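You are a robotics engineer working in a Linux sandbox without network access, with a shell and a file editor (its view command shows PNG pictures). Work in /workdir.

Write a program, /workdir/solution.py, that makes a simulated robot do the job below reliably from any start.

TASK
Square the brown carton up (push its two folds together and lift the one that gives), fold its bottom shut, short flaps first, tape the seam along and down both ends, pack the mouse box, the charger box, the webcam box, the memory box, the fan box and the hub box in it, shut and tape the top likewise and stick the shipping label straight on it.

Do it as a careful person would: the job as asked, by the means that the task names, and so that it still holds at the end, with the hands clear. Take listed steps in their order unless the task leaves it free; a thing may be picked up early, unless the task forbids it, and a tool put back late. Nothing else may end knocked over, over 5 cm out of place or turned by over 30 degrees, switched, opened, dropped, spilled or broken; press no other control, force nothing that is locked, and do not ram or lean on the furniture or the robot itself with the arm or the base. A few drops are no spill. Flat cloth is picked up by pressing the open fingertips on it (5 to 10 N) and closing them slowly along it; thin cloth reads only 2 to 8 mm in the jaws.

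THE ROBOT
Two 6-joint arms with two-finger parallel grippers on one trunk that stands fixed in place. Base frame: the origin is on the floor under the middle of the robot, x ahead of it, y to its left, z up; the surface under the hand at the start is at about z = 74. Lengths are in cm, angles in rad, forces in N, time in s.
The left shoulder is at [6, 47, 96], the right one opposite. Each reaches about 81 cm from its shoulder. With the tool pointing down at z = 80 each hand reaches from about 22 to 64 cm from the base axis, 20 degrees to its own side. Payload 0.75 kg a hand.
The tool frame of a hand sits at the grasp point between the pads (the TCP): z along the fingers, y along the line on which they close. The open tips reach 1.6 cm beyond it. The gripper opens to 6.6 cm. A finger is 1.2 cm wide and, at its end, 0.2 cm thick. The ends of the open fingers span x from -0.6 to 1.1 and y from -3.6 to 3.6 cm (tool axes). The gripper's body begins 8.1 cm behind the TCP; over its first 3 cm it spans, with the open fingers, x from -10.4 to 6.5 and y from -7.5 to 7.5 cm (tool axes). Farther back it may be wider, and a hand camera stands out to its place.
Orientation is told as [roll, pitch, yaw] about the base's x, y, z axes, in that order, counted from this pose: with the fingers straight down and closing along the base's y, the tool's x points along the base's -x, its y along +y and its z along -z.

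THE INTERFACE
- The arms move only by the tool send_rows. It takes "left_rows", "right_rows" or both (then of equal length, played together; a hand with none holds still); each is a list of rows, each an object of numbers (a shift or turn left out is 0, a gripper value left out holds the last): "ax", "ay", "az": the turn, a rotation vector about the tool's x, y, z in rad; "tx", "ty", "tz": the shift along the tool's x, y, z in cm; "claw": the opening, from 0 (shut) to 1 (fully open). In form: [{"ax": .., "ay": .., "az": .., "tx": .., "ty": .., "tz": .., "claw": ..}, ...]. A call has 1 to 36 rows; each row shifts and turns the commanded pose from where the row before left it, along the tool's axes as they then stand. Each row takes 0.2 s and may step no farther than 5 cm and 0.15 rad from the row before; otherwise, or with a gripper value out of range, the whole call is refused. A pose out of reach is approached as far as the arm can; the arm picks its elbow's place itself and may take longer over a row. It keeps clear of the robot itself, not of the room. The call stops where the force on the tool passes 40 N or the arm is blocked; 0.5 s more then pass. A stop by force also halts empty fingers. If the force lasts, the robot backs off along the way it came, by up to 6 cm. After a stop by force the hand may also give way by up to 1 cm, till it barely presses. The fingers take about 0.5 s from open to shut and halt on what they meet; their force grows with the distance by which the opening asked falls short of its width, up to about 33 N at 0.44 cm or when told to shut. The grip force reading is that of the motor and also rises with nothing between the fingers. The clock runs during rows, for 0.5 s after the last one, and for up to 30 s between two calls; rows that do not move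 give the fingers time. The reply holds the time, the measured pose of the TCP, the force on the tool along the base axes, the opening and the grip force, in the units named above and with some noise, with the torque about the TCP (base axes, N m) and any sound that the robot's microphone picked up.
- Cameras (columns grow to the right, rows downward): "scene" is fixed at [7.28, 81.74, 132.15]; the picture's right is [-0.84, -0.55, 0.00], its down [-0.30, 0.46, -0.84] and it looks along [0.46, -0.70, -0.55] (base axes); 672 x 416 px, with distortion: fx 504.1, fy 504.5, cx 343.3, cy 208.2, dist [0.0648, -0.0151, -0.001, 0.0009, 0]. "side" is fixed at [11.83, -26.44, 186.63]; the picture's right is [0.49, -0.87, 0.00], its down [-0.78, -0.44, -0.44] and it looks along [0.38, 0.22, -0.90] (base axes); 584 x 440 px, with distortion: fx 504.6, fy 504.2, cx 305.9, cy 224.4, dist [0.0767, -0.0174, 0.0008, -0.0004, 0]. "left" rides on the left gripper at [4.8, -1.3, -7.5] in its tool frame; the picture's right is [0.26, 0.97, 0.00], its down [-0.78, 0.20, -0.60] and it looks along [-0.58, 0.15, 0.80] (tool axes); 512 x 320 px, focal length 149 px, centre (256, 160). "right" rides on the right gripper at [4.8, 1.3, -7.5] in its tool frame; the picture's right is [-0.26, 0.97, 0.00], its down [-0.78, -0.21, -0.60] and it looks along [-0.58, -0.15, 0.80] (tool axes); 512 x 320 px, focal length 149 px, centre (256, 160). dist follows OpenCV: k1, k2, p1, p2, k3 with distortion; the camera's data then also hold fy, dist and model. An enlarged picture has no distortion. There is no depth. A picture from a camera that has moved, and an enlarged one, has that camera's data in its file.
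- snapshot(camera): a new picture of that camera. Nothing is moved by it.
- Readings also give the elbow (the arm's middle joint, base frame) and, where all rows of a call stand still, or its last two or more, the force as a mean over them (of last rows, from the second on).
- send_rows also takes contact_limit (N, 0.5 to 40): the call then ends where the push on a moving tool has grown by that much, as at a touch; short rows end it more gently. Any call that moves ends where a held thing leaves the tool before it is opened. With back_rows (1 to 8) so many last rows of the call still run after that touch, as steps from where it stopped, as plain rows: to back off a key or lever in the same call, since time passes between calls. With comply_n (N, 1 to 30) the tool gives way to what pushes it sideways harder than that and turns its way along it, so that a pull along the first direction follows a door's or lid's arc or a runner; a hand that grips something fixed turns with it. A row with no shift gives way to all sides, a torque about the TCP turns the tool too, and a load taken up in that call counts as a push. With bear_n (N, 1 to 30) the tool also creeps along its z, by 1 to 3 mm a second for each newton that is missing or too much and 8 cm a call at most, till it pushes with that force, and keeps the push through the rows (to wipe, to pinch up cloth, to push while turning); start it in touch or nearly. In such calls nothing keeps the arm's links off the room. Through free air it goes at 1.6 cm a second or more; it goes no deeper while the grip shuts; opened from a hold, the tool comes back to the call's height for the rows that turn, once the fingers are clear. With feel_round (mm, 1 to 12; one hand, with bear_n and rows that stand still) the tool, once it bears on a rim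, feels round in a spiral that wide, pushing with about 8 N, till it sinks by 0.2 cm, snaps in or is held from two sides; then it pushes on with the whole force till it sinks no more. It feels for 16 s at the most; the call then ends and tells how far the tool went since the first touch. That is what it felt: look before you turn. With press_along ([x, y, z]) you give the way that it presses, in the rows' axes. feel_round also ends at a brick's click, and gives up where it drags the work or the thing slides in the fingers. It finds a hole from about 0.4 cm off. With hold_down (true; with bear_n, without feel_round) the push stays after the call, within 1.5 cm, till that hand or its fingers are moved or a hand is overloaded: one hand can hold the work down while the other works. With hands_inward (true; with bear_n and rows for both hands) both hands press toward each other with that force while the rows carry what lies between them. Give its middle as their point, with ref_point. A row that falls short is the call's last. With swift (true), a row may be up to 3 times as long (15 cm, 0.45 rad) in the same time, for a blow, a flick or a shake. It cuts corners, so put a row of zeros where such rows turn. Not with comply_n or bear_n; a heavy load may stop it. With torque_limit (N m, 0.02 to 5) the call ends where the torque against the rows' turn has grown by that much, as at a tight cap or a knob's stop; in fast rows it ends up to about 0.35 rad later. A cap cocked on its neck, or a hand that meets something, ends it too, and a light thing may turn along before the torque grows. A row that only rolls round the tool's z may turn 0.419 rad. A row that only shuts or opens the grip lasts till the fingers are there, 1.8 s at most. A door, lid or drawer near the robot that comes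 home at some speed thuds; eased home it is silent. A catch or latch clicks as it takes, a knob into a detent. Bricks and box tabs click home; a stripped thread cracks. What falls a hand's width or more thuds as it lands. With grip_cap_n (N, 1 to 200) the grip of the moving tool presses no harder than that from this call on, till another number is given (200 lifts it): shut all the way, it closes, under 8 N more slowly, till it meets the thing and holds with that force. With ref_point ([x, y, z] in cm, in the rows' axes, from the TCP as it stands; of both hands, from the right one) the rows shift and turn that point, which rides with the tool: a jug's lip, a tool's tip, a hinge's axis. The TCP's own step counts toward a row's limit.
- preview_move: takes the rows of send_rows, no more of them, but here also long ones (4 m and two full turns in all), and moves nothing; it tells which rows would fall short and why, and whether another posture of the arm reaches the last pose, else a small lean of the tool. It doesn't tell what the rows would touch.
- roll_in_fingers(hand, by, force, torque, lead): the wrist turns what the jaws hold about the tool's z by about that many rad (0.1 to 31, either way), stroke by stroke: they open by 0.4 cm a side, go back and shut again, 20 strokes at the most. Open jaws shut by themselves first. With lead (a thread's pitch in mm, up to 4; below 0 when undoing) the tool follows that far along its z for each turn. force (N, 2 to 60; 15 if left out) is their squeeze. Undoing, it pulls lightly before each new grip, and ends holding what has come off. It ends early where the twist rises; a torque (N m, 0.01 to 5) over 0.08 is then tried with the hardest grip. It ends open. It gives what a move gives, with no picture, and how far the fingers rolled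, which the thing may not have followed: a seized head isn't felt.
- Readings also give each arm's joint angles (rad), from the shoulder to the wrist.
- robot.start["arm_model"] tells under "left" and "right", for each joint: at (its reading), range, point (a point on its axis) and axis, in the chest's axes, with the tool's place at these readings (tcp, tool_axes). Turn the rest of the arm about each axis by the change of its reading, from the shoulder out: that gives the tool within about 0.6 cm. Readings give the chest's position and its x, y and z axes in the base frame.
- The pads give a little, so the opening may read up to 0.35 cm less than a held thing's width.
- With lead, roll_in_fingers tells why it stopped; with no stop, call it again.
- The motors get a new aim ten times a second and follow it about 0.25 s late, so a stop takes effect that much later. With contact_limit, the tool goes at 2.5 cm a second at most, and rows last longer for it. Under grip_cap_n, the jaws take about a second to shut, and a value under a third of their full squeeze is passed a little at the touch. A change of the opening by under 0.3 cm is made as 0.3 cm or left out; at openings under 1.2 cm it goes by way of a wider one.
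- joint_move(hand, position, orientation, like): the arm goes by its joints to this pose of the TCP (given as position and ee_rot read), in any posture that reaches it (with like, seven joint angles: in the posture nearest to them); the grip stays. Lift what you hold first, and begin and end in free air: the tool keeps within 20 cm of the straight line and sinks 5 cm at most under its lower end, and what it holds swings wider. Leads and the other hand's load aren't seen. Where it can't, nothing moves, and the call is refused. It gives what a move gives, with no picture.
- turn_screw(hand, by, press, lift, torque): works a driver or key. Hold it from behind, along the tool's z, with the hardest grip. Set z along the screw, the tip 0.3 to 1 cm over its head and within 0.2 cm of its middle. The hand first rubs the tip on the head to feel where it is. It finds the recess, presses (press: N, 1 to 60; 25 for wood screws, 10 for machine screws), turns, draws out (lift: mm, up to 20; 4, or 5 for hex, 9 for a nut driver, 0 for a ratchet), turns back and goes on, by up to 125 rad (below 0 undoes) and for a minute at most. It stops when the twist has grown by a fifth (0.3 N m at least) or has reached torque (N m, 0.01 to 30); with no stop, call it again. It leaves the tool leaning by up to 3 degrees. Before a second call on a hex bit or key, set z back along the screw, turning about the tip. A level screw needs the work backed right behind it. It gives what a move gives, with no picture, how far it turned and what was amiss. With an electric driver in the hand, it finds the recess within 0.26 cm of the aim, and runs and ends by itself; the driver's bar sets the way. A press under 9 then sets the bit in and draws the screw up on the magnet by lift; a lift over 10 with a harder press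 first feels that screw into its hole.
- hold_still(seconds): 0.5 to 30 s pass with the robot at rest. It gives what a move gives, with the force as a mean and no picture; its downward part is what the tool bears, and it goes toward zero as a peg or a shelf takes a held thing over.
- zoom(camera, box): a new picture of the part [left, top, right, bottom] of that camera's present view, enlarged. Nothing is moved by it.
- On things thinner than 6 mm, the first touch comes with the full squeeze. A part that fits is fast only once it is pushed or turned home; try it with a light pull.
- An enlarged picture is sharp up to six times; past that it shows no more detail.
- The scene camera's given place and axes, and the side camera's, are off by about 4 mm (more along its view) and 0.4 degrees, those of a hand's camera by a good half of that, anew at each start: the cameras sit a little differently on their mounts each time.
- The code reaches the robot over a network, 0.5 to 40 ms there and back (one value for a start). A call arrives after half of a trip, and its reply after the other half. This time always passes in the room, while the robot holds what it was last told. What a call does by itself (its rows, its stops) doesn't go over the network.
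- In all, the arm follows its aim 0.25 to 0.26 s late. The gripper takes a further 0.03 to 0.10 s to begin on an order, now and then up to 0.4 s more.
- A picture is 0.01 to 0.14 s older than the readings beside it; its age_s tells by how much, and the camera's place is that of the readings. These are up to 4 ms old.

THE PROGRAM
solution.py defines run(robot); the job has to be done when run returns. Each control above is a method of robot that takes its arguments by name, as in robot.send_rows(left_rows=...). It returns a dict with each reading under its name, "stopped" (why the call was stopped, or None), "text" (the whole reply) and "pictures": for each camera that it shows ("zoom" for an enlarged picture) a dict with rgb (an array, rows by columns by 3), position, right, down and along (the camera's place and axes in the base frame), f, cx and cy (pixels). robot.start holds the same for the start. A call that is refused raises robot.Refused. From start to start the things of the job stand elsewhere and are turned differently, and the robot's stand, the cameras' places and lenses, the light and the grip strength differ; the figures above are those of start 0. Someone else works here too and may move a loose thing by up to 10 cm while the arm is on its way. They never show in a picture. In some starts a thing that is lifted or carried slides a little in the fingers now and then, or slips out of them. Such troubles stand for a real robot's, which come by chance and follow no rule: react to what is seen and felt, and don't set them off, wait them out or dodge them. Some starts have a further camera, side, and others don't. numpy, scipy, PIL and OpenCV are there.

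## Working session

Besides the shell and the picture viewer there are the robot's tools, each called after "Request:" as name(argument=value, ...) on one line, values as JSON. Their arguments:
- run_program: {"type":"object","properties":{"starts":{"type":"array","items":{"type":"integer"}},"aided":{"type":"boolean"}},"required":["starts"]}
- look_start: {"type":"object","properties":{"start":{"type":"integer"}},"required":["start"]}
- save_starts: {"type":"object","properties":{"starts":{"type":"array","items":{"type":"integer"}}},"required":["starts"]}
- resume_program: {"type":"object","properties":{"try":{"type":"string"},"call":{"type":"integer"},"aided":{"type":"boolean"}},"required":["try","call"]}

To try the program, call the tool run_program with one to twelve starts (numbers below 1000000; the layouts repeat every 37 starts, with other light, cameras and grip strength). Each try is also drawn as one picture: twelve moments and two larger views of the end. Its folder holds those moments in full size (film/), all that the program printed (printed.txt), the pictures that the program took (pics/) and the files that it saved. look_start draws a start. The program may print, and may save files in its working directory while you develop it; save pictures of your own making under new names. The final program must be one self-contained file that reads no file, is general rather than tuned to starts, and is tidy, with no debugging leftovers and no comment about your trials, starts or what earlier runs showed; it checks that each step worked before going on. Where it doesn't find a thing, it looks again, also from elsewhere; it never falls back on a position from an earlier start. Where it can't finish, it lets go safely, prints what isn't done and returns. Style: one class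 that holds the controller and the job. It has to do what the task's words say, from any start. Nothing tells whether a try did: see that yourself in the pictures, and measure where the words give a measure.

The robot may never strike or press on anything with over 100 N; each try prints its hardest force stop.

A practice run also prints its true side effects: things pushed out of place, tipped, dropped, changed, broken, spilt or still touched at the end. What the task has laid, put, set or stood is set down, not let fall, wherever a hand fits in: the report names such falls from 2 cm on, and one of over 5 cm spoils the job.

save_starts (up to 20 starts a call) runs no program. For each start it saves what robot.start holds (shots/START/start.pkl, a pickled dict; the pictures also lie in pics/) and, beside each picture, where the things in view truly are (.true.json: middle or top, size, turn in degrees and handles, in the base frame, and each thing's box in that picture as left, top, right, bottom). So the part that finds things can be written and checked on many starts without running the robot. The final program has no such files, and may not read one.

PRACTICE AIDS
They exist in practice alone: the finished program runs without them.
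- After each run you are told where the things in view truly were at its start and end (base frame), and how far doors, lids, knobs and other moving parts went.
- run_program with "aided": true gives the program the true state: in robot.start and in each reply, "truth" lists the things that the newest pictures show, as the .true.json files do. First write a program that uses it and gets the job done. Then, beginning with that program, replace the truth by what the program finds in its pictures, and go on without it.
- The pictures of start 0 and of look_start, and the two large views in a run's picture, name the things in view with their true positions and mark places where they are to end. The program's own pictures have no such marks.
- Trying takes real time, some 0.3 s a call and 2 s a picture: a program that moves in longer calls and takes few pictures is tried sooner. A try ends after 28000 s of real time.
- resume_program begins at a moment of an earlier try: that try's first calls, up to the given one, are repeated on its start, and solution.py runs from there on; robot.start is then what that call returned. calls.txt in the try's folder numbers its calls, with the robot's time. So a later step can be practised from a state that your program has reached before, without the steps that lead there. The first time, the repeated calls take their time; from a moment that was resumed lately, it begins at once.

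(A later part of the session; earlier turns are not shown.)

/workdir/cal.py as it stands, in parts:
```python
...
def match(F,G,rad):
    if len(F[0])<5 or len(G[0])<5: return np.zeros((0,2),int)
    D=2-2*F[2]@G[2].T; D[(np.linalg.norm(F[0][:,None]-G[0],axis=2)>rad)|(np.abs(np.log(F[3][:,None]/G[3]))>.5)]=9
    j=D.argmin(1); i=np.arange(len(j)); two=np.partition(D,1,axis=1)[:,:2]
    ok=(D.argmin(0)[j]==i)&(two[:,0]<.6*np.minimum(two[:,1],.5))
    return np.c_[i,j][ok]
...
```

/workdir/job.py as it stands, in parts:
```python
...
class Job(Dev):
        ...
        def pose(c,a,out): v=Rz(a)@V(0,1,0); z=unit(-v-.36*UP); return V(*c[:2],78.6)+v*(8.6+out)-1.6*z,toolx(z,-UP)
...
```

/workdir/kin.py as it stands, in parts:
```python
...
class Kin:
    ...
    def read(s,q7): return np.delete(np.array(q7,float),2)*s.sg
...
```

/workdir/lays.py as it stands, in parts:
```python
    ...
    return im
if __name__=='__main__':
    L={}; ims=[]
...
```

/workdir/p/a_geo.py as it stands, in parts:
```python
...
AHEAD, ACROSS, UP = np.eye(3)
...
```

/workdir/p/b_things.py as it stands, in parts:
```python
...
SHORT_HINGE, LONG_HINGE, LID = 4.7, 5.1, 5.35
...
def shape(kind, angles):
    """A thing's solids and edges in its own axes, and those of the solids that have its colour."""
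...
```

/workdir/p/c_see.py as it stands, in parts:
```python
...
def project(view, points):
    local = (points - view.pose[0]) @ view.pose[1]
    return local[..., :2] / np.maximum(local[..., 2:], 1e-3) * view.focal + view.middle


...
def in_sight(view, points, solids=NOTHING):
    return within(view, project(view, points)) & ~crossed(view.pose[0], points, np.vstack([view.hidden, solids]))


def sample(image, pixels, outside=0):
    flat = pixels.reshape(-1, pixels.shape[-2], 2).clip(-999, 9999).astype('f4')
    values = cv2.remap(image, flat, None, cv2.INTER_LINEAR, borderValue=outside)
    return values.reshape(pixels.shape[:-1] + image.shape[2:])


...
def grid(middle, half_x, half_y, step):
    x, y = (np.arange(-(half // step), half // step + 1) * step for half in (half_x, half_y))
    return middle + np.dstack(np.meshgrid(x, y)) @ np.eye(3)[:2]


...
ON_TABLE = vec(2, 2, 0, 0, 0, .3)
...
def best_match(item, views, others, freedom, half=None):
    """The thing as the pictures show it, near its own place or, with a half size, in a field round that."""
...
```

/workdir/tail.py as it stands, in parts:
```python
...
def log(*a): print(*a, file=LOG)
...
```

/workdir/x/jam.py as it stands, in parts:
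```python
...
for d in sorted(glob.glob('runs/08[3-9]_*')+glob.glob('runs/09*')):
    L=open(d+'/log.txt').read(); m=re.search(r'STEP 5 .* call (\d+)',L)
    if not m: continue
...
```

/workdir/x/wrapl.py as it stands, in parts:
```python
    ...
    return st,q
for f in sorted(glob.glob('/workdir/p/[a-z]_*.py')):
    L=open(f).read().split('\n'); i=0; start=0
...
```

```bash
cd /workdir && N=9 W=190 ./sm 096; ./sl 096_start111 16 | cut -c1-220 | head -30; ./sl 096_start114 5 | cut -c1-220 | head -30
```

```text
== 096_start111: STEP 16 shut and tape the top  call 709 t 1194 real 740 | END call 817 t 1382 real 840
ERROR 16 587 RuntimeError('the long flaps do not shut') ['tape_seam:1917', 'close_long_flaps:1686']
ERROR 16 641 RuntimeError('a pose is out of reach') ['tape_seam:1933', 'roll:1848', 'move:1026']
ERROR 16 694 RuntimeError('a pose is out of reach') ['tape_seam:1933', 'roll:1848', 'move:1026']
ERROR 16 748 RuntimeError('a pose is out of reach') ['tape_seam:1933', 'roll:1848', 'move:1026']
   763 MISS carton crate [35.52  2.58 79.2 ] yaw -12.8 [-1. 90. 90. 84. 90.] q0.28 c0.10 moved 4.9 | err [ -2.09 -11.25   0.  ] -0.8 bat=90 baw=91 frb=90 frt=90 let=90 rib=90 rit=90 riw=89 |
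   764 MISS carton crate [38.91 19.65 79.2 ] yaw -11.8 [-1. 90. 90. 84. 90.] q0.42 c0.25 moved 21.9 | err [1.18 5.84 0.  ] 0.2 bat=90 baw=91 frb=90 frt=90 let=90 rib=90 rit=90 riw=89 | recov
== 096_start112: STEP 20 take the hands away  call 756 t 1333 real 803 | END call 756 t 1333 real 803
ERROR 5 238 RuntimeError('the long flaps do not shut') ['tape_seam:1917', 'close_long_flaps:1686']
   250 MISS carton tube [36.17 -0.97 87.1 ] yaw -1.4 [12. 90. 85. 88. 20.] q0.56 c0.24 moved 0.1 | err [-2.7  0.5  0. ] 0.6 bab=51 baw=91 frb=53 leb=88 lew=89 rib=88 riw=89 | hover:1219 clos
   253 MISS carton tube [37.2   0.94 87.1 ] yaw 9.9 [12. 90. 85. 88. 20.] q0.56 c0.43 moved 2.1 | err [-0.08  2.2   0.  ] 11.9 bab=51 baw=91 frb=53 leb=88 lew=89 rib=88 riw=89 | hover:1219 c
ERROR 5 300 RuntimeError('the long flaps do not shut') ['tape_seam:1917', 'close_long_flaps:1686']
   733 MISS feeder feeder [ 49.65 -48.05  81.5 ] yaw 5.9 q0.67 c0.02 moved 0.2 | err [ -2.65  -0.15 -10.1 ] -1.1 | peel_label:1972
== 096_start113: STEP 20 take the hands away  call 695 t 1171 real 710 | END call 695 t 1171 real 710
   672 MISS feeder feeder [ 57.69 -40.98  81.5 ] yaw 16.6 q0.58 c-0.19 moved 0.2 | err [-2.01 -0.48 -9.7 ] -1.4 | peel_label:1972
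== 096_start114: STEP 5 shut and tape the bottom  call 508 t 946 real 572 | END call 562 t 1050 real 621
   231 MISS gun gun [ 56.91 -25.48  76.9 ] yaw 6.3 q0.79 c0.33 moved 0.2 | err [0.11 0.02 0.  ] 0.3 tilt 0 | hover:1219 close_in:1227 grip_gun:1786
   233 MISS gun gun [ 61.58 -20.72  76.9 ] yaw -122.3 q0.58 c0.33 moved 6.8 | err [4.78 4.78 0.  ] -128.3 tilt 0 | hover:1219 close_in:1227 grip_gun:1786
   270 MISS gun gun [ 60.72 -27.94  76.9 ] yaw 84.5 q0.58 c0.43 moved 4.7 | err [ 3.92 -2.44  0.  ] 78.5 tilt 0 | hover:1219 close_in:1227 grip_gun:1786
ERROR 5 270 RuntimeError('the gun is not to be seen') ['tape_seam:1918', 'take_gun:1815', 'grip_gun:1786', 'close_in:1227', 'hover:1219', 'find:1187']
ERROR 5 293 RuntimeError('the long flaps do not shut') ['tape_seam:1917', 'close_long_flaps:1686']
   371 MISS gun gun [ 58.33 -25.17  76.9 ] yaw 7.5 q0.77 c0.37 moved 1.7 | err [0.13 0.03 0.  ] 0.5 tilt 0 | let_go_of_gun:1801 put_gun_back:1838 tape_seam:1938
   373 MISS gun gun [ 63.56 -20.75  76.9 ] yaw -103.5 q0.53 c0.39 moved 8.3 | err [5.36 4.45 0.  ] -110.5 tilt 0 | let_go_of_gun:1801 put_gun_back:1838 tape_seam:1938
   413 MISS gun gun [ 58.3  -25.17  76.9 ] yaw 7.5 q0.77 c0.37 moved 0.2 | err [0.1  0.03 0.  ] 0.5 tilt 0 | hover:1219 close_in:1227 grip_gun:1786
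   415 MISS gun gun [ 60.58 -20.36  76.9 ] yaw -85.1 q0.55 c0.43 moved 5.5 | err [2.38 4.84 0.  ] -92.1 tilt 0 | hover:1219 close_in:1227 grip_gun:1786
== 096_start115: STEP 20 take the hands away  call 711 t 1179 real 715 | END call 711 t 1179 real 715
   688 MISS feeder feeder [ 63.91 -56.83  81.5 ] yaw -5.8 q0.61 c0.00 moved 0.2 | err [-3.09  0.27 -9.6 ] 0.2 | peel_label:1972
== 096_start116: STEP 20 take the hands away  call 761 t 1298 real 800 | END call 761 t 1298 real 800
  STOPPED 303 stopped in row 22 (right hand): the held thing left the tool; the commanded pose is now the measured one
ERROR 5 303 RuntimeError('the arm stopped short (stopped in row 22 (right hand): the held thing left the tool; the commanded pose is now the measured one)') ['tape_seam:1938', 'put_gun_back:
   311 MISS gun gun [ 34.22 -49.85  80.1 ] yaw 33.7 q0.59 c0.61 moved 18.6 | err [-1.08 -3.15  3.2 ] 1.7 tilt 0 | find_fallen:1207 free_hand:2051 recover:2056
   311 MISS gun gun [ 33.73 -51.29  81.4 ] yaw 33.2 q0.63 c0.49 moved 20.0 | err [-1.57 -4.59  4.5 ] 1.2 tilt 0 | find_fallen:1207 free_hand:2051 recover:2056
  STOPPED 327 stopped in row 6 (right hand): the held thing left the tool; the commanded pose is now the measured one
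ERROR 5 327 RuntimeError('the arm stopped short (stopped in row 6 (right hand): the held thing left the tool; the commanded pose is now the measured one)') ['tape_seam:1918', 'take_gun:1816'
   336 MISS gun gun [ 38.54 -49.25  80.1 ] yaw 164.0 q0.56 c0.32 moved 7.7 | err [ 5.44 -0.85  3.2 ] 132.0 tilt 0 | find_fallen:1207 free_hand:2051 recover:2056
   336 MISS gun gun [ 38.05 -49.94  81.4 ] yaw 173.4 q0.46 c0.33 moved 7.3 | err [ 4.95 -1.54  4.5 ] 141.4 tilt 0 | find_fallen:1207 free_hand:2051 recover:2056
   739 MISS feeder feeder [ 49.02 -55.48  81.5 ] yaw 3.8 q0.60 c-0.01 moved 0.1 | err [ -3.08   0.02 -10.  ] -3.2 | peel_label:1972
== 096_start117: STEP 20 take the hands away  call 681 t 1178 real 708 | END call 681 t 1178 real 708
  STOPPED 102 stopped in row 3 (left hand): the held thing left the tool; the commanded pose is now the measured one
ERROR 1 102 RuntimeError('the arm stopped short (stopped in row 3 (left hand): the held thing left the tool; the commanded pose is now the measured one)') ['make_room:1432', 'move_box:1423',
   658 MISS feeder feeder [ 54.91 -37.7   81.5 ] yaw -16.8 q0.76 c0.00 moved 1.3 | err [-0.89  0.1  -9.9 ] -16.8 | peel_label:1972
== 096_start118: STEP 20 take the hands away  call 753 t 1284 real 782 | END call 753 t 1284 real 782
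   66 MISS webcam webcam [64.41 33.06 76.3 ] yaw -52.9 q0.55 c0.20 moved 4.4 | err [ 3.31 -3.84  0.  ] -11.9 tilt 0 | close_in:1230 take_box:1381 move_box:1423
  STOPPED 344 stopped in row 3 (left hand): the held thing left the tool; the commanded pose is now the measured one
ERROR 8 344 RuntimeError('the arm stopped short (stopped in row 3 (left hand): the held thing left the tool; the commanded pose is now the measured one)') ['pack:1449', 'take_box:1395', 'mov
   351 MISS hub hub [42.71 60.47 78.4 ] yaw -14.1 q0.68 c0.34 moved 6.2 | err [-4.39  3.67  3.2 ] -12.1 tilt 0 | find_fallen:1207 free_hand:2051 recover:2056
   351 MISS hub hub [37.04 53.03 79.7 ] yaw -33.1 q0.79 c0.20 moved 11.4 | err [-10.06  -3.77   4.5 ] -31.1 tilt 0 | find_fallen:1207 free_hand:2051 recover:2056
ERROR 16 621 RuntimeError('the tape does not run all along the seam and down both ends') ['tape_seam:1941', 'check_tape:2174', 'check_tape:1913']
   732 MISS feeder feeder [ 62.11 -36.78  81.5 ] yaw 14.1 q0.63 c-0.09 moved 3.1 | err [-2.59  2.52 -9.5 ] 5.1 | peel_label:1972
STEP 16 shut and tape the top call 572 t 957 real 572
 577 spot carton crate [37.22 -5.53 79.2] yaw 0.4 [0. 88. 90. -88. -91.] q0.90 c0.44 moved 0.1 | err [0.09 0.32 0.] 0.4 bab=90 bat=-88 baw=90 frb=90 frt=-90 let=88 lew=90 rib=90 rit=90 riw=90 | hover:1219 close
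 587 spot carton crate [37.44 -5.44 79.2] yaw 0.2 [-0. 90. 90. 85. 61.] q0.91 c0.47 moved 0.2 | err [-0. 0.11 0.] 0.2 bat=88 baw=90 frb=90 frt=90 let=90 rib=90 rit=90 riw=90 | close_long_flaps:1685 tape_seam:19
ERROR 16 587 RuntimeError('the long flaps do not shut') ['tape_seam:1917', 'close_long_flaps:1686']
RECOVER 587
 594 spot carton crate [37.16 -3.27 79.2] yaw -6.3 [-0. 90. 80. 74. 28.] q0.98 c0.40 moved 2.2 | err [0.03 0.12 0.] 0.7 bab=90 bat=27 baw=90 frb=90 frt=28 let=88 rit=90 riw=90 | recover:2059 recover:2190 <genex
STEP 16 shut and tape the top call 594 t 1002 real 603
 599 spot carton crate [37.15 -3.22 79.2] yaw -6.3 [-0. 90. 80. 74. 28.] q0.86 c0.55 moved 0.0 | err [0.01 0.17 0.] 0.7 bab=90 bat=27 baw=90 frt=28 let=88 rit=90 riw=90 | hover:1219 close_long_flaps:1677 tape_s
 607 spot carton crate [37.19 -3.29 79.2] yaw -6.5 [-1. 90. 90. 84. 90.] q0.92 c0.60 moved 0.1 | err [0.07 0.2 0.] -0.5 bab=90 bat=88 baw=90 frb=90 frt=90 let=90 rit=90 riw=90 | close_long_flaps:1685 tape_seam:
 610 spot gun gun [44.52 -30.63 76.9] yaw 1.0 q0.92 c0.65 moved 0.0 | err [0.22 0.27 0.] 1.0 tilt 0 | hover:1219 close_in:1227 grip_gun:1786
 613 spot gun gun [44.45 -30.59 76.9] yaw 1.1 q0.91 c0.67 moved 0.1 | err [0.15 0.31 0.] 1.1 tilt 0 | close_in:1230 grip_gun:1786 take_gun:1815
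 619 gauge gun slid [0.18 0.16 -0.31] [-1. 3.3 -0.] w 2.16 | err [0.23 0.1 -0.17] 10.0 tilt 92 | gauge_gun:1831 tape_seam:1920
 620 spot carton crate [37.26 -3.23 79.2] yaw -6.5 [-1. 90. 90. 84. 90.] q0.87 c0.54 moved 0.1 | err [0.14 0.26 0.] -0.5 bat=88 baw=90 frb=90 frt=90 let=90 rit=90 riw=90 | tape_seam:1921
 626 heard: rip
 630 gauge gun slid [0.28 0.02 0.2] [0.3 3. 0.8] w 2.56 | err [0.1 -0.2 -0.1] 20.8 tilt 89 | gauge_gun:1831 tape_end:1877 tape_seam:1922
 632 heard: rip, rip
 635 gauge gun slid [0.21 -0.03 -0.22] [-0.1 -1.2 -0.1] w 2.18 | err [0.12 -0.11 0.04] 8.9 tilt 91 | gauge_gun:1831 tape_end:1885 tape_seam:1922
 637 heard: rip
 638 heard: rip, rip
 640 heard: rip, rip, rip
ERROR 16 641 RuntimeError('a pose is out of reach') ['tape_seam:1933', 'roll:1848', 'move:1026']
RECOVER 641
 645 heard: snap
 648 gauge gun slid [0.01 -0.03 0.08] [0.1 -0.9 -1.2] w 2.16 | err [0.03 -0.1 -0.01] 2.5 tilt 88 | gauge_gun:1831 put_gun_back:1836 free_hand:2041
 653 spot gun gun [44.48 -30.91 76.9] yaw 1.5 q0.94 c0.70 moved 0.3 | err [0.18 0.29 0.] 0.5 tilt 0 | let_go_of_gun:1801 put_gun_back:1838 free_hand:2041
 656 spot carton crate [36.95 -2.64 79.2] yaw -9.4 [-1. 90. 90. 84. 90.] q0.83 c0.52 moved 0.7 | err [0.13 0.31 0.] -0.4 bab=90 bat=90 baw=90 frb=90 frt=90 leb=90 let=90 lew=90 riw=90 | recover:2059 recover:219
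STEP 16 shut and tape the top call 656 t 1105 real 678
 659 spot carton crate [36.94 -2.61 79.2] yaw -9.2 [-1. 90. 90. 84. 90.] q0.81 c0.62 moved 0.0 | err [0.14 0.33 0.] -0.2 bat=90 baw=90 frb=90 frt=90 leb=90 let=90 lew=90 rib=90 rit=90 riw=90 | hover:1219 close_
 663 spot gun gun [44.5 -30.89 76.9] yaw 1.6 q0.92 c0.65 moved 0.0 | err [0.2 0.31 0.] 0.6 tilt 0 | hover:1219 close_in:1227 grip_gun:1786
 666 spot gun gun [44.49 -30.85 76.9] yaw 1.9 q0.91 c0.68 moved 0.0 | err [0.19 0.35 0.] 0.9 tilt 0 | close_in:1230 grip_gun:1786 take_gun:1815
STEP 5 shut and tape the bottom call 214 t 413 real 293
 219 spot carton tube [37.3 -5.81 87.1] yaw -0.0 [1. 87. 85. 0. 0.] q0.82 c0.69 moved 0.1 | err [-0.24 0.05 0.] -0.0 bab=-1 bat=-1 baw=91 frb=0 leb=85 lew=89 rib=86 riw=89 | hover:1219 close_long_flaps:1677 tap
 228 spot carton tube [37.34 -7.12 87.1] yaw -1.3 [-1. 90. 90. 88. 90.] q0.82 c0.62 moved 1.3 | err [-0.24 -0.37 0.] -1.3 bab=89 bat=-3 baw=90 frb=90 frt=7 leb=90 lew=90 rib=90 riw=90 | close_long_flaps:1685 ta
 231 MISS gun gun [56.91 -25.48 76.9] yaw 6.3 q0.79 c0.33 moved 0.2 | err [0.11 0.02 0.] 0.3 tilt 0 | hover:1219 close_in:1227 grip_gun:1786
 233 MISS gun gun [61.58 -20.72 76.9] yaw -122.3 q0.58 c0.33 moved 6.8 | err [4.78 4.78 0.] -128.3 tilt 0 | hover:1219 close_in:1227 grip_gun:1786
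 270 MISS gun gun [60.72 -27.94 76.9] yaw 84.5 q0.58 c0.43 moved 4.7 | err [3.92 -2.44 0.] 78.5 tilt 0 | hover:1219 close_in:1227 grip_gun:1786
ERROR 5 270 RuntimeError('the gun is not to be seen') ['tape_seam:1918', 'take_gun:1815', 'grip_gun:1786', 'close_in:1227', 'hover:1219', 'find:1187']
RECOVER 270
 278 spot carton tube [37.16 -5.18 87.1] yaw -1.4 [0. 90. 88. 51. 85.] q0.92 c0.67 moved 1.9 | err [-0.19 -0.83 0.] -0.4 | recover:2059 recover:2190 <genexpr>:2074
STEP 5 shut and tape the bottom call 278 t 530 real 351
 283 spot carton tube [37.08 -4.4 87.1] yaw -1.5 [0. 90. 88. 51. 85.] q0.73 c0.66 moved 0.8 | err [-0.28 -0.05 0.] -0.5 bab=52 bat=2 baw=90 frb=53 frt=-0 leb=87 lew=90 rib=87 riw=90 | hover:1219 close_long_flap
 293 spot carton tube [36.04 -7.31 87.1] yaw -0.0 [0. 90. 90. 89. 53.] q0.86 c0.63 moved 3.1 | err [-0.21 -0.06 0.] -0.0 bab=90 bat=5 baw=91 frb=53 frt=-6 leb=90 let=0 lew=89 rib=90 riw=89 | close_long_flaps:16
ERROR 5 293 RuntimeError('the long flaps do not shut') ['tape_seam:1917', 'close_long_flaps:1686']
RECOVER 293
 300 spot carton tube [36.61 -4.38 87.1] yaw -2.3 [1. 87. 86. 52. 54.] q0.87 c0.52 moved 3.0 | err [-0.21 -0.52 0.] -0.3 bab=53 bat=6 baw=91 frb=53 frt=-0 leb=88 let=0 lew=89 | recover:2059 recover:2190 <genexp
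STEP 5 shut and tape the bottom call 300 t 572 real 383
 305 spot carton tube [36.55 -3.94 87.1] yaw -2.3 [1. 87. 86. 52. 54.] q0.82 c0.60 moved 0.4 | err [-0.26 -0.08 0.] -0.3 bab=53 bat=6 baw=91 frb=53 frt=-0 leb=88 lew=89 rib=88 riw=89 | hover:1219 close_long_fla
 313 spot carton tube [36.59 -4.9 87.1] yaw -2.9 [0. 90. 90. 88. 89.] q0.79 c0.66 moved 1.0 | err [-0.25 -0.24 0.] -0.9 bab=89 bat=-0 baw=91 frb=90 frt=5 leb=90 lew=89 rib=90 riw=89 | close_long_flaps:1685 tape
 316 spot gun gun [56.94 -25.5 76.9] yaw 6.3 q0.82 c0.32 moved 0.2 | err [0.14 -0. 0.] 0.3 tilt 0 | hover:1219 close_in:1227 grip_gun:1786
 320 spot gun gun [56.99 -25.5 76.9] yaw 6.3 q0.81 c0.33 moved 0.1 | err [0.19 -0. 0.] 0.3 tilt 0 | close_in:1230 grip_gun:1786 take_gun:1815
 326 gauge gun slid [-0.06 -0.02 0.24] [0.2 3. 0.1] w 2.17 | err [-0.35 -0.14 -0.01] 2.0 tilt 93 | gauge_gun:1831 tape_seam:1920
 327 spot carton tube [36.66 -5.28 87.1] yaw -2.9 [0. 90. 90. 88. 89.] q0.94 c0.65 moved 0.4 | err [-0.19 -0.71 0.] -0.9 bab=89 baw=91 frb=90 frt=5 leb=90 lew=89 rib=90 riw=89 | tape_seam:1921
 332 heard: rip
 334 gauge gun slid [0.1 0.18 -0.1] [-1.2 0.3 1.4] w 2.27 | err [-0.4 0. -0.07] 3.8 tilt 89 | gauge_gun:1831 tape_end:1877 tape_seam:1922
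 336 heard: rip, rip
 339 gauge gun slid [0.09 0.06 0.05] [1.8 1.4 0.9] w 2.17 | err [-0.36 -0.13 0.01] 2.9 tilt 91 | gauge_gun:1831 tape_end:1885 tape_seam:1922
 341 heard: rip
 342 heard: rip, rip
 344 heard: rip, rip, rip
 350 heard: rip
```

```bash
cd /workdir && python3 - <<'E'
import cv2,numpy as np
fs=['096_start114/f0231_gun','096_start111/f0587_carton','096_start114/f0293_carton','096_start112/f0238_carton','096_start112/f0300_carton']
ims=[cv2.imread(f'runs/{f}.jpg') for f in fs]
W=max(i.shape[1] for i in ims)
ims=[np.pad(i,((0,0),(0,W-i.shape[1]),(0,0))) for i in ims]+[np.zeros((330,W,3),'u1')]
cv2.imwrite('v/m.png',np.vstack([np.hstack(ims[i:i+2]) for i in (0,2,4)]))
E
./sl 096_start112 5 | cut -c1-200 | grep -E "carton|ERROR" | head -14; ./sl 096_start118 16 | grep -E "tape \[|rip|snap|ERROR" | cut -c1-200
```

```text
 231 spot carton tube [37.62 -5.39 87.1] yaw -0.1 [1. 86. 96. 0. 0.] q0.87 c0.65 moved 0.1 | err [0.13 0.46 0.] -0.1 bab=-1 baw=92 frb=0 leb=86 lew=88 rib=86 riw=88 | hover:1219 close_long_flaps:1677 
 238 spot carton tube [37.56 -5.97 87.1] yaw 0.1 [1. 90. 90. 88. 61.] q0.84 c0.46 moved 0.6 | err [0.09 0.48 0.] 1.1 bab=89 baw=91 frb=90 leb=90 lew=89 rib=90 riw=89 | close_long_flaps:1685 tape_seam:
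ERROR 5 238 RuntimeError('the long flaps do not shut') ['tape_seam:1917', 'close_long_flaps:1686']
 245 spot carton tube [36.19 -0.9 87.1] yaw -1.5 [12. 90. 85. 88. 20.] q0.75 c0.39 moved 5.2 | err [-2.69 0.57 0.] 0.5 bab=51 baw=91 frb=53 frt=-1 leb=88 lew=89 rib=88 riw=89 | recover:2059 recover:21
 250 MISS carton tube [36.17 -0.97 87.1] yaw -1.4 [12. 90. 85. 88. 20.] q0.56 c0.24 moved 0.1 | err [-2.7 0.5 0.] 0.6 bab=51 baw=91 frb=53 leb=88 lew=89 rib=88 riw=89 | hover:1219 close_long_flaps:167
 253 MISS carton tube [37.2 0.94 87.1] yaw 9.9 [12. 90. 85. 88. 20.] q0.56 c0.43 moved 2.1 | err [-0.08 2.2 0.] 11.9 bab=51 baw=91 frb=53 leb=88 lew=89 rib=88 riw=89 | hover:1219 close_long_flaps:1677
 290 spot carton tube [36.14 -0.89 87.1] yaw -1.2 [12. 90. 85. 88. 20.] q0.65 c0.36 moved 0.1 | err [-2.69 0.57 0.] 0.8 bab=51 baw=91 frb=53 frt=-1 leb=88 lew=89 rib=88 riw=89 | hover:1219 close_long_
 300 spot carton tube [37.86 -6.57 87.1] yaw -0.5 [2. 90. 90. 91. 37.] q0.76 c0.53 moved 5.9 | err [0.08 0.38 0.3] 1.5 bab=90 bat=-9 baw=90 frb=53 leb=90 lew=90 rib=90 riw=90 | close_long_flaps:1685 t
ERROR 5 300 RuntimeError('the long flaps do not shut') ['tape_seam:1917', 'close_long_flaps:1686']
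 307 spot carton tube [37.75 -3.94 87.1] yaw -2.6 [1. 90. 88. 72. 43.] q0.88 c0.40 moved 2.6 | err [0.13 0.52 0.] 0.4 bab=53 bat=2 baw=91 frb=52 frt=4 leb=88 lew=89 rib=88 riw=89 | recover:2059 recove
 312 spot carton tube [37.72 -3.92 87.1] yaw -2.6 [1. 90. 88. 72. 43.] q0.81 c0.57 moved 0.0 | err [0.09 0.54 0.] 0.4 bab=53 baw=91 frb=52 leb=88 lew=89 rib=88 riw=89 | hover:1219 close_long_flaps:167
 320 spot carton tube [37.72 -5.57 87.1] yaw -2.9 [1. 90. 90. 91. 90.] q0.82 c0.47 moved 1.6 | err [0.07 0.39 0.1] 0.1 bab=90 baw=91 frb=90 leb=90 lew=89 rib=90 riw=89 | close_long_flaps:1685 tape_sea
 338 spot carton tube [37.7 -5.63 87.1] yaw -3.0 [1. 90. 90. 91. 90.] q0.89 c0.34 moved 0.1 | err [0.04 0.44 0.1] -0.0 bab=90 baw=91 frb=90 leb=90 lew=89 rib=90 | tape_seam:1921
 399 spot carton tube [37.81 -3.82 87.1] yaw -3.1 [1. 90. 90. 91. 90.] q0.77 c0.28 moved 1.8 | err [0.15 0.55 0.] -0.1 bab=90 baw=91 frb=90 leb=90 rib=90 | tape_seam:1940
 552 spot gun gun [41.43 -30.79 76.9] yaw 0.1 q0.96 c0.31 moved 0.1 | err [-0.07 0.11 0.] 0.1 tilt 0 | hover:1219 close_in:1227 grip_gun:1786
 558 spot gun gun [41.45 -30.77 76.9] yaw 0.4 q0.97 c0.38 moved 0.0 | err [-0.05 0.13 0.] 0.4 tilt 0 | close_in:1230 grip_gun:1786 take_gun:1815
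 569 heard: rip
 574 heard: rip, rip
 579 heard: rip
 580 heard: rip
 582 heard: rip, rip, rip
 588 heard: rip
 595 heard: rip
 596 heard: rip, rip
 600 heard: snap
 tape [0.13 0.14 0.19 0.4 0.37 0.35 0.3 0.27 0.27 0.25 0.27 0.28 0.31 0.34 0.35 0.35 0.36 0.05]
ERROR 16 621 RuntimeError('the tape does not run all along the seam and down both ends') ['tape_seam:1941', 'check_tape:2174', 'check_tape:1913']
 636 spot gun gun [41.55 -30.51 76.9] yaw -1.9 q0.96 c0.34 moved 0.1 | err [-0.05 0.09 0.] 0.1 tilt 0 | hover:1219 close_in:1227 grip_gun:1786
 639 spot gun gun [41.58 -30.54 76.9] yaw -1.3 q0.98 c0.36 moved 0.0 | err [-0.02 0.06 0.] 0.7 tilt 0 | close_in:1230 grip_gun:1786 take_gun:1815
 650 heard: rip
 658 heard: rip, rip
 663 heard: rip
 664 heard: rip
 666 heard: rip, rip, rip
 672 heard: rip
 679 heard: rip
 680 heard: rip, rip
 684 heard: snap
 698 spot gun gun [41.79 -30.4 76.9] yaw 0.3 q0.96 c0.25 moved 0.0 | err [-0.11 0.1 0.] 0.3 tilt 0 | hover:1219 close_in:1227 grip_gun:1786
 701 spot gun gun [41.83 -30.39 76.9] yaw 0.5 q0.98 c0.28 moved 0.0 | err [-0.07 0.11 0.] 0.5 tilt 0 | close_in:1230 grip_gun:1786 slide_gun_home:1807
 tape [0.12 0.13 0.17 0.41 0.37 0.34 0.29 0.3 0.29 0.25 0.26 0.28 0.31 0.33 0.34 0.35 0.36 0.36]
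```

View /workdir/v/m.png

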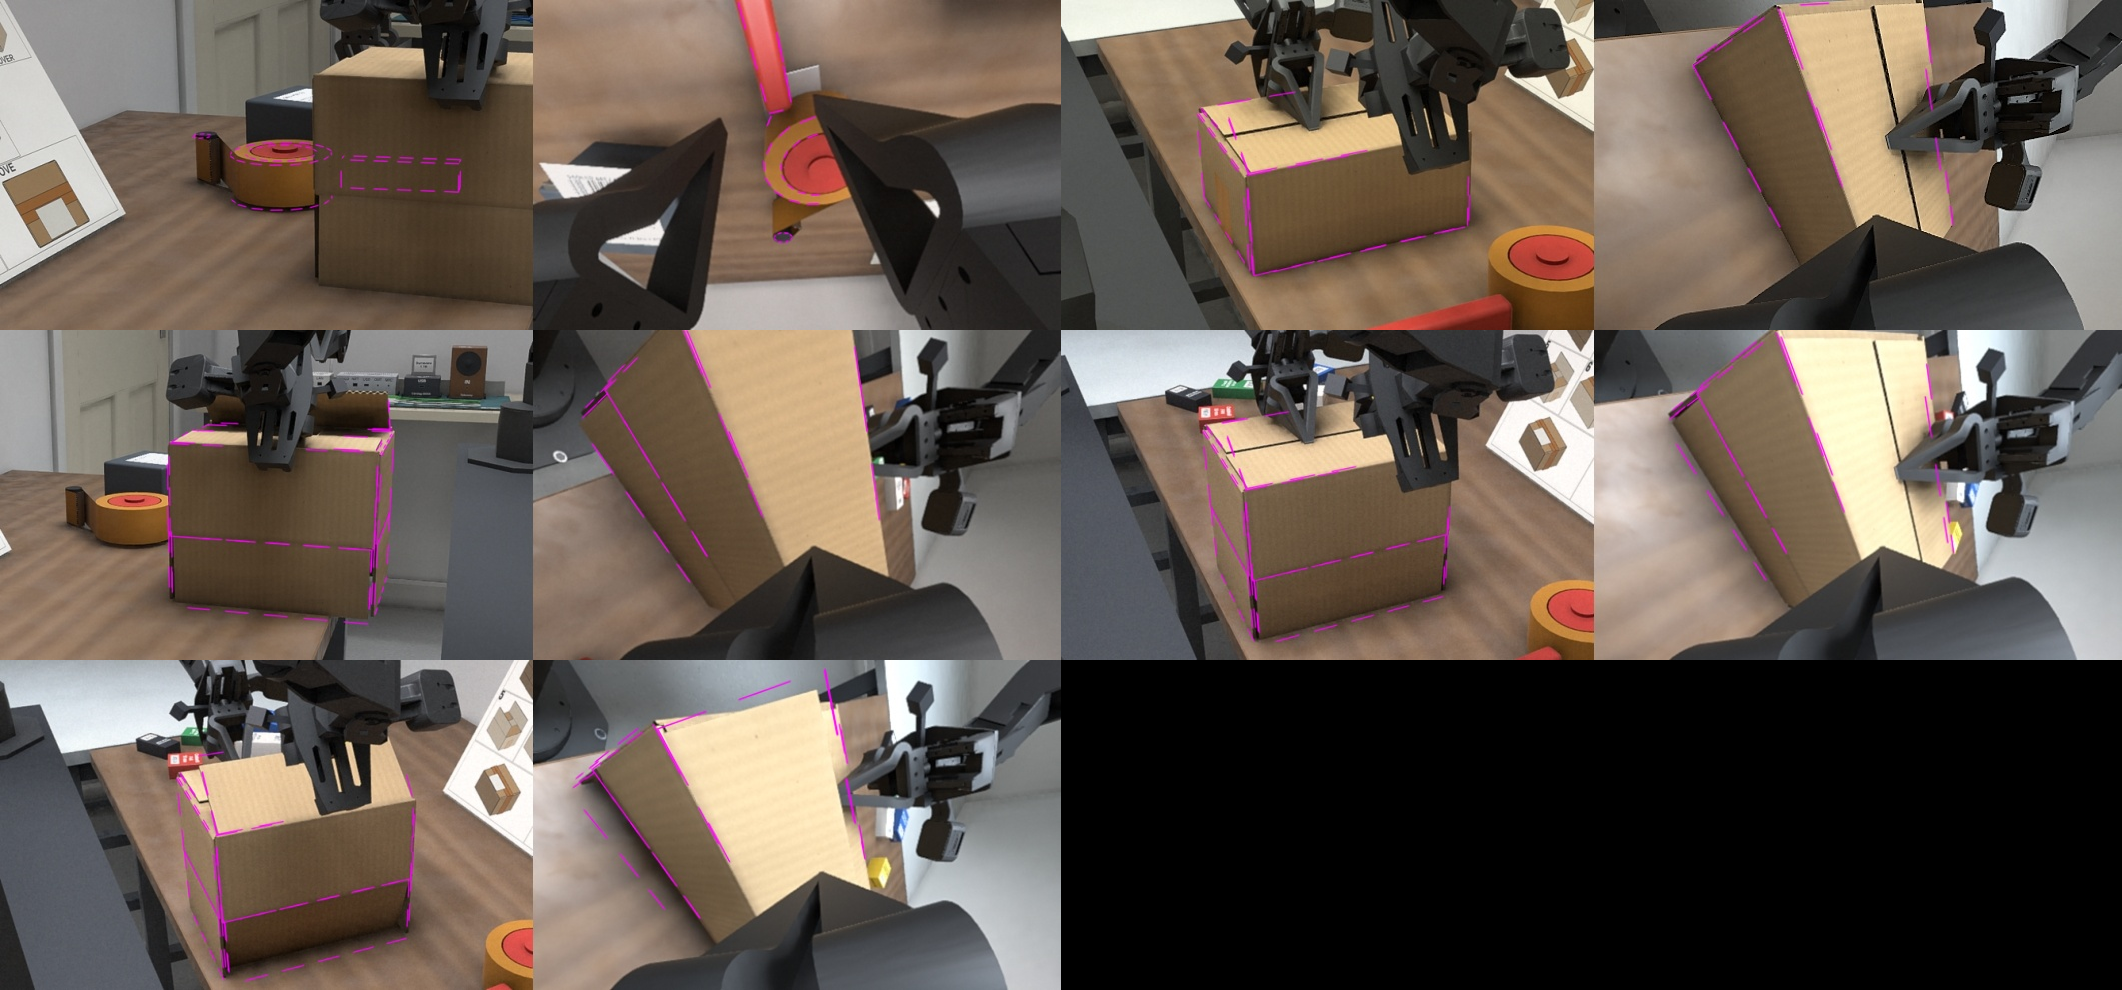

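```bash
cd /workdir && cat x/ev.py | head -30; cat > x/seam.py <<'E'
import glob,pickle,sys,re
exec(''.join(open(f).read() for f in sorted(glob.glob('/workdir/p/[a-z]_*.py'))))
np.set_printoptions(precision=2,suppress=True,linewidth=170)
def load(f):
    name,item,views,a,others,T=pickle.load(open(f,'rb'))
    for v in views:
        v.rgb=cv2.imdecode(v.rgb,1); v.shades=np.log(v.rgb.astype('f4')+30)
    return name,item,views,others,T
if __name__=='__main__':
  for run in sorted(glob.glob('runs/09[236]_*')):
    L=open(run+'/log.txt').read().split('\n'); out=[]
    for l in L:
        m=re.match(r'\s+(\d+) (spot|MISS) carton .*\| close_long_flaps',l)
        if not m: continue
        name,item,views,others,T=load(f'{run}/f{int(m[1]):04d}_carton.pkl')
        it=best_match(item,views,others,np.r_[ON_TABLE,.1,0,0,0,0])
        pts=it.pose[0]+grid(LID*UP,9.5,2.01,.1)[:,::10]@it.pose[1].T   # rows across
        r=[]
        for v in views:
            ok=in_sight(v,pts.reshape(-1,3)).reshape(pts.shape[:2]).all(0)
            g=sample(v.shades.mean(2),project(v,pts))
            d=np.minimum(g[:8].mean(0),g[-8:].mean(0))-g[10:-10].min(0)
            r.append('%s:%d %.2f'%(v.camera[:2],ok.sum(),np.median(d[ok]) if ok.any() else -9))
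        k='b' if item.kind=='tube' else 't'
        out.append('%s q%.2f %s %s'%(m[1],it.quality,' '.join(r),re.findall(r'(?:ba|fr)%s=-?\d+'%k,l)))
    print(run[5:],' | '.join(out).replace("'",''))
E
./px seam
```

```text
"""./px ev PKL...: pictures and evidence"""
from off import *
from x.vt import views_of
rows=[]
for f in sys.argv[1:]:
    name,item,V,a,others,T=pickle.load(open(f,'rb')); V=views_of(V)
    r=[]
    for v in V[:3]:
        e=evidence(v,item,others); r+=[cv2.resize(v.rgb[...,::-1],(280,215)),cv2.resize(np.dstack([((e[...,0]+1)*127).astype('u1')]*3),(280,215))]
    while len(r)<6: r.append(r[0]*0)
    rows.append(np.hstack(r))
cv2.imwrite('v/m.png',np.vstack(rows))
092_start14 242 q0.93 sc:1 0.01 ri:9 1.48 si:12 0.42 [bab=89, frb=90]
092_start24 226 q0.88 sc:6 1.92 ri:8 0.63 si:14 0.52 [bab=89, frb=90] | 888 q0.92 sc:6 1.88 ri:7 0.93 si:13 0.54 [bat=88, frt=90]
092_start25 321 q0.87 sc:0 -9.00 ri:9 1.07 si:13 0.44 [bab=89, frb=90] | 688 q0.92 sc:0 -9.00 ri:8 1.33 si:9 0.47 [bat=88, frt=90]
092_start26 271 q0.94 sc:0 -9.00 ri:8 1.15 si:6 0.93 [bab=89, frb=90] | 629 q0.86 sc:0 -9.00 ri:8 -0.03 si:7 1.49 [bat=80, frt=80]
092_start27 353 q0.91 sc:10 1.51 ri:9 1.38 si:10 1.10 [bab=89, frb=90] | 469 q0.34 sc:14 -0.07 ri:9 0.00 si:6 0.06 [bab=90, frb=90] | 472 q0.34 sc:16 -0.01 ri:10 0.00 si:12 0.05 [bab=90, frb=90]
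092_start28 301 q0.83 sc:0 -9.00 ri:8 1.42 si:15 0.75 [bab=89, frb=90] | 660 q0.94 sc:0 -9.00 ri:8 1.58 si:14 0.81 [bat=88, frt=90]
092_start31 266 q0.89 sc:3 0.00 ri:9 0.81 si:8 0.44 [bab=89, frb=90] | 632 q0.91 sc:3 -0.00 ri:8 1.21 si:8 0.38 [bat=88, frt=90]
092_start32 274 q0.85 sc:0 -9.00 ri:8 0.96 si:14 0.69 [bab=89, frb=90] | 839 q0.93 sc:0 -9.00 ri:8 1.28 si:13 0.73 [bat=88, frt=90]
092_start34 272 q0.88 sc:5 -0.00 ri:9 0.78 si:9 0.62 [bab=89, frb=90] | 634 q0.89 sc:3 -0.00 ri:9 0.98 si:10 0.67 [bat=88, frt=90]
092_start35 269 q0.92 sc:8 1.63 ri:9 1.29 si:10 0.46 [bab=89, frb=90] | 631 q0.93 sc:7 1.77 ri:9 1.40 si:7 0.31 [bat=88, frt=90]
093_start10 268 q0.88 sc:5 -0.01 ri:8 1.17 si:10 0.47 [bab=89, frb=90] | 634 q0.93 sc:5 0.01 ri:7 1.37 si:11 0.47 [bat=88, frt=90]
093_start12 266 q0.92 sc:7 -0.01 ri:8 1.35 si:14 0.65 [bab=89, frb=90] | 635 q0.92 sc:7 -0.01 ri:8 1.24 si:13 0.88 [bat=86, frt=87]
093_start14 247 q0.93 sc:1 0.01 ri:8 1.45 si:12 0.58 [bab=89, frb=90] | 604 q0.96 sc:1 0.02 ri:8 1.49 si:12 0.54 [bat=88, frt=90]
093_start18 311 q0.87 sc:0 -9.00 ri:8 0.73 si:14 0.59 [bab=89, frb=90] | 665 q0.93 sc:0 -9.00 ri:8 1.12 si:14 0.57 [bat=88, frt=90]
093_start20 269 q0.91 sc:3 0.00 ri:9 1.24 si:8 0.52 [bab=89, frb=90] | 671 q0.93 sc:2 0.01 ri:9 1.40 si:9 0.54 [bat=88, frt=90]
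093_start22 294 q0.90 sc:14 1.55 ri:8 1.26 si:9 0.46 [bab=89, frb=90] | 663 q0.92 sc:11 1.62 ri:9 1.38 si:9 0.56 [bat=88, frt=90]
093_start25 284 q0.89 sc:0 -9.00 ri:9 0.86 si:13 0.41 [bab=89, frb=90] | 650 q0.93 sc:0 -9.00 ri:9 1.22 si:9 0.53 [bat=88, frt=90]
093_start27 248 q0.92 sc:10 1.49 ri:9 1.36 si:10 0.77 [bab=89, frb=90] | 621 q0.91 sc:6 1.66 ri:8 1.54 si:6 1.22 [bat=87, frt=89]
096_start111 278 q0.88 sc:11 1.22 ri:8 1.65 [bab=89, frb=90] | 587 q0.88 sc:6 1.45 ri:9 1.58 [bat=88, frt=90] | 607 q0.91 sc:5 1.50 ri:8 1.60 [bat=88, frt=90]
096_start112 238 q0.82 sc:6 1.33 ri:9 1.07 [bab=89, frb=90] | 300 q0.59 sc:10 0.01 ri:9 -0.00 [bab=90, frb=53] | 320 q0.83 sc:6 0.20 ri:8 0.21 [bab=90, frb=90] | 651 q0.86 sc:6 1.23 ri:8 1.29 [bat=88, frt=90]
096_start113 246 q0.92 sc:0 -9.00 ri:8 1.29 [bab=89, frb=90] | 570 q0.95 sc:0 -9.00 ri:7 1.31 [bat=88, frt=90]
096_start114 228 q0.80 sc:6 -0.00 ri:8 0.73 [bab=89, frb=90] | 293 q0.79 sc:6 -0.04 ri:9 -0.00 [bab=90, frb=53] | 313 q0.79 sc:9 -0.00 ri:8 1.04 [bab=89, frb=90]
096_start115 289 q0.92 sc:14 1.56 ri:9 1.42 [bab=89, frb=90] | 602 q0.93 sc:11 1.62 ri:7 1.48 [bat=88, frt=90]
096_start116 245 q0.88 sc:7 1.30 ri:8 0.88 [bab=89, frb=90] | 651 q0.90 sc:6 1.55 ri:9 1.15 [bat=89, frt=90]
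096_start117 249 q0.92 sc:2 0.00 ri:9 1.08 [bab=89, frb=90] | 578 q0.92 sc:2 0.01 ri:9 1.25 [bat=88, frt=90]
096_start118 225 q0.90 sc:6 -0.01 ri:9 1.08 [bab=89, frb=90] | 549 q0.91 sc:2 0.01 ri:7 1.36 [bat=88, frt=90]
```

```bash
cd /workdir && python3 - <<'E'
s=open('x/seam.py').read()
a=s.index("        pts=it.pose"); b=s.index("        k='b'")
s=s[:a]+'''        pts=it.pose[0]+grid(LID*UP,9.5,4,.1)[:,::10]@it.pose[1].T   # rows across
        r=[]
        for v in views:
            if v.camera!='right': continue
            ok=in_sight(v,pts.reshape(-1,3)).reshape(pts.shape[:2]).all(0)
            g=sample(v.shades.mean(2),project(v,pts))
            d=cv2.morphologyEx(g,cv2.MORPH_BLACKHAT,np.ones((15,1),'u1')).max(0)
            r.append('%d %.2f'%(ok.sum(),np.median(d[ok]) if ok.any() else -9))
'''+s[b:]
s=s.replace("out.append('%s q%.2f %s %s'%(m[1],it.quality,' '.join(r),re.findall(r'(?:ba|fr)%s=-?\\d+'%k,l)))","out.append('%s %s %s'%(m[1],' '.join(r),re.findall(r'(?:fr)%s=-?\\d+'%k,l)))")
open('x/seam.py','w').write(s)
E
./px seam
```

```text
092_start14 242 7 1.64 [frb=90]
092_start24 226 6 0.70 [frb=90] | 888 6 0.99 [frt=90]
092_start25 321 6 1.27 [frb=90] | 688 6 1.36 [frt=90]
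092_start26 271 7 1.22 [frb=90] | 629 6 1.37 [frt=80]
092_start27 353 7 1.64 [frb=90] | 469 7 0.01 [frb=90] | 472 7 0.01 [frb=90]
092_start28 301 7 1.53 [frb=90] | 660 7 1.67 [frt=90]
092_start31 266 7 1.07 [frb=90] | 632 7 1.26 [frt=90]
092_start32 274 6 1.04 [frb=90] | 839 5 1.43 [frt=90]
092_start34 272 7 0.83 [frb=90] | 634 5 1.08 [frt=90]
092_start35 269 7 1.47 [frb=90] | 631 6 1.55 [frt=90]
093_start10 268 6 1.36 [frb=90] | 634 6 1.45 [frt=90]
093_start12 266 7 1.46 [frb=90] | 635 7 1.29 [frt=87]
093_start14 247 7 1.59 [frb=90] | 604 7 1.57 [frt=90]
093_start18 311 7 0.80 [frb=90] | 665 6 1.17 [frt=90]
093_start20 269 7 1.34 [frb=90] | 671 5 1.53 [frt=90]
093_start22 294 7 1.39 [frb=90] | 663 7 1.42 [frt=90]
093_start25 284 7 0.98 [frb=90] | 650 6 1.29 [frt=90]
093_start27 248 7 1.51 [frb=90] | 621 7 1.62 [frt=89]
096_start111 278 7 1.77 [frb=90] | 587 5 1.69 [frt=90] | 607 7 1.70 [frt=90]
096_start112 238 7 1.17 [frb=90] | 300 5 0.01 [frb=53] | 320 6 0.26 [frb=90] | 651 7 1.30 [frt=90]
096_start113 246 6 1.48 [frb=90] | 570 6 1.44 [frt=90]
096_start114 228 7 0.85 [frb=90] | 293 7 0.02 [frb=53] | 313 7 1.11 [frb=90]
096_start115 289 7 1.70 [frb=90] | 602 7 1.56 [frt=90]
096_start116 245 7 0.91 [frb=90] | 651 7 1.51 [frt=90]
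096_start117 249 7 1.16 [frb=90] | 578 6 1.36 [frt=90]
096_start118 225 7 1.19 [frb=90] | 549 7 1.40 [frt=90]
```

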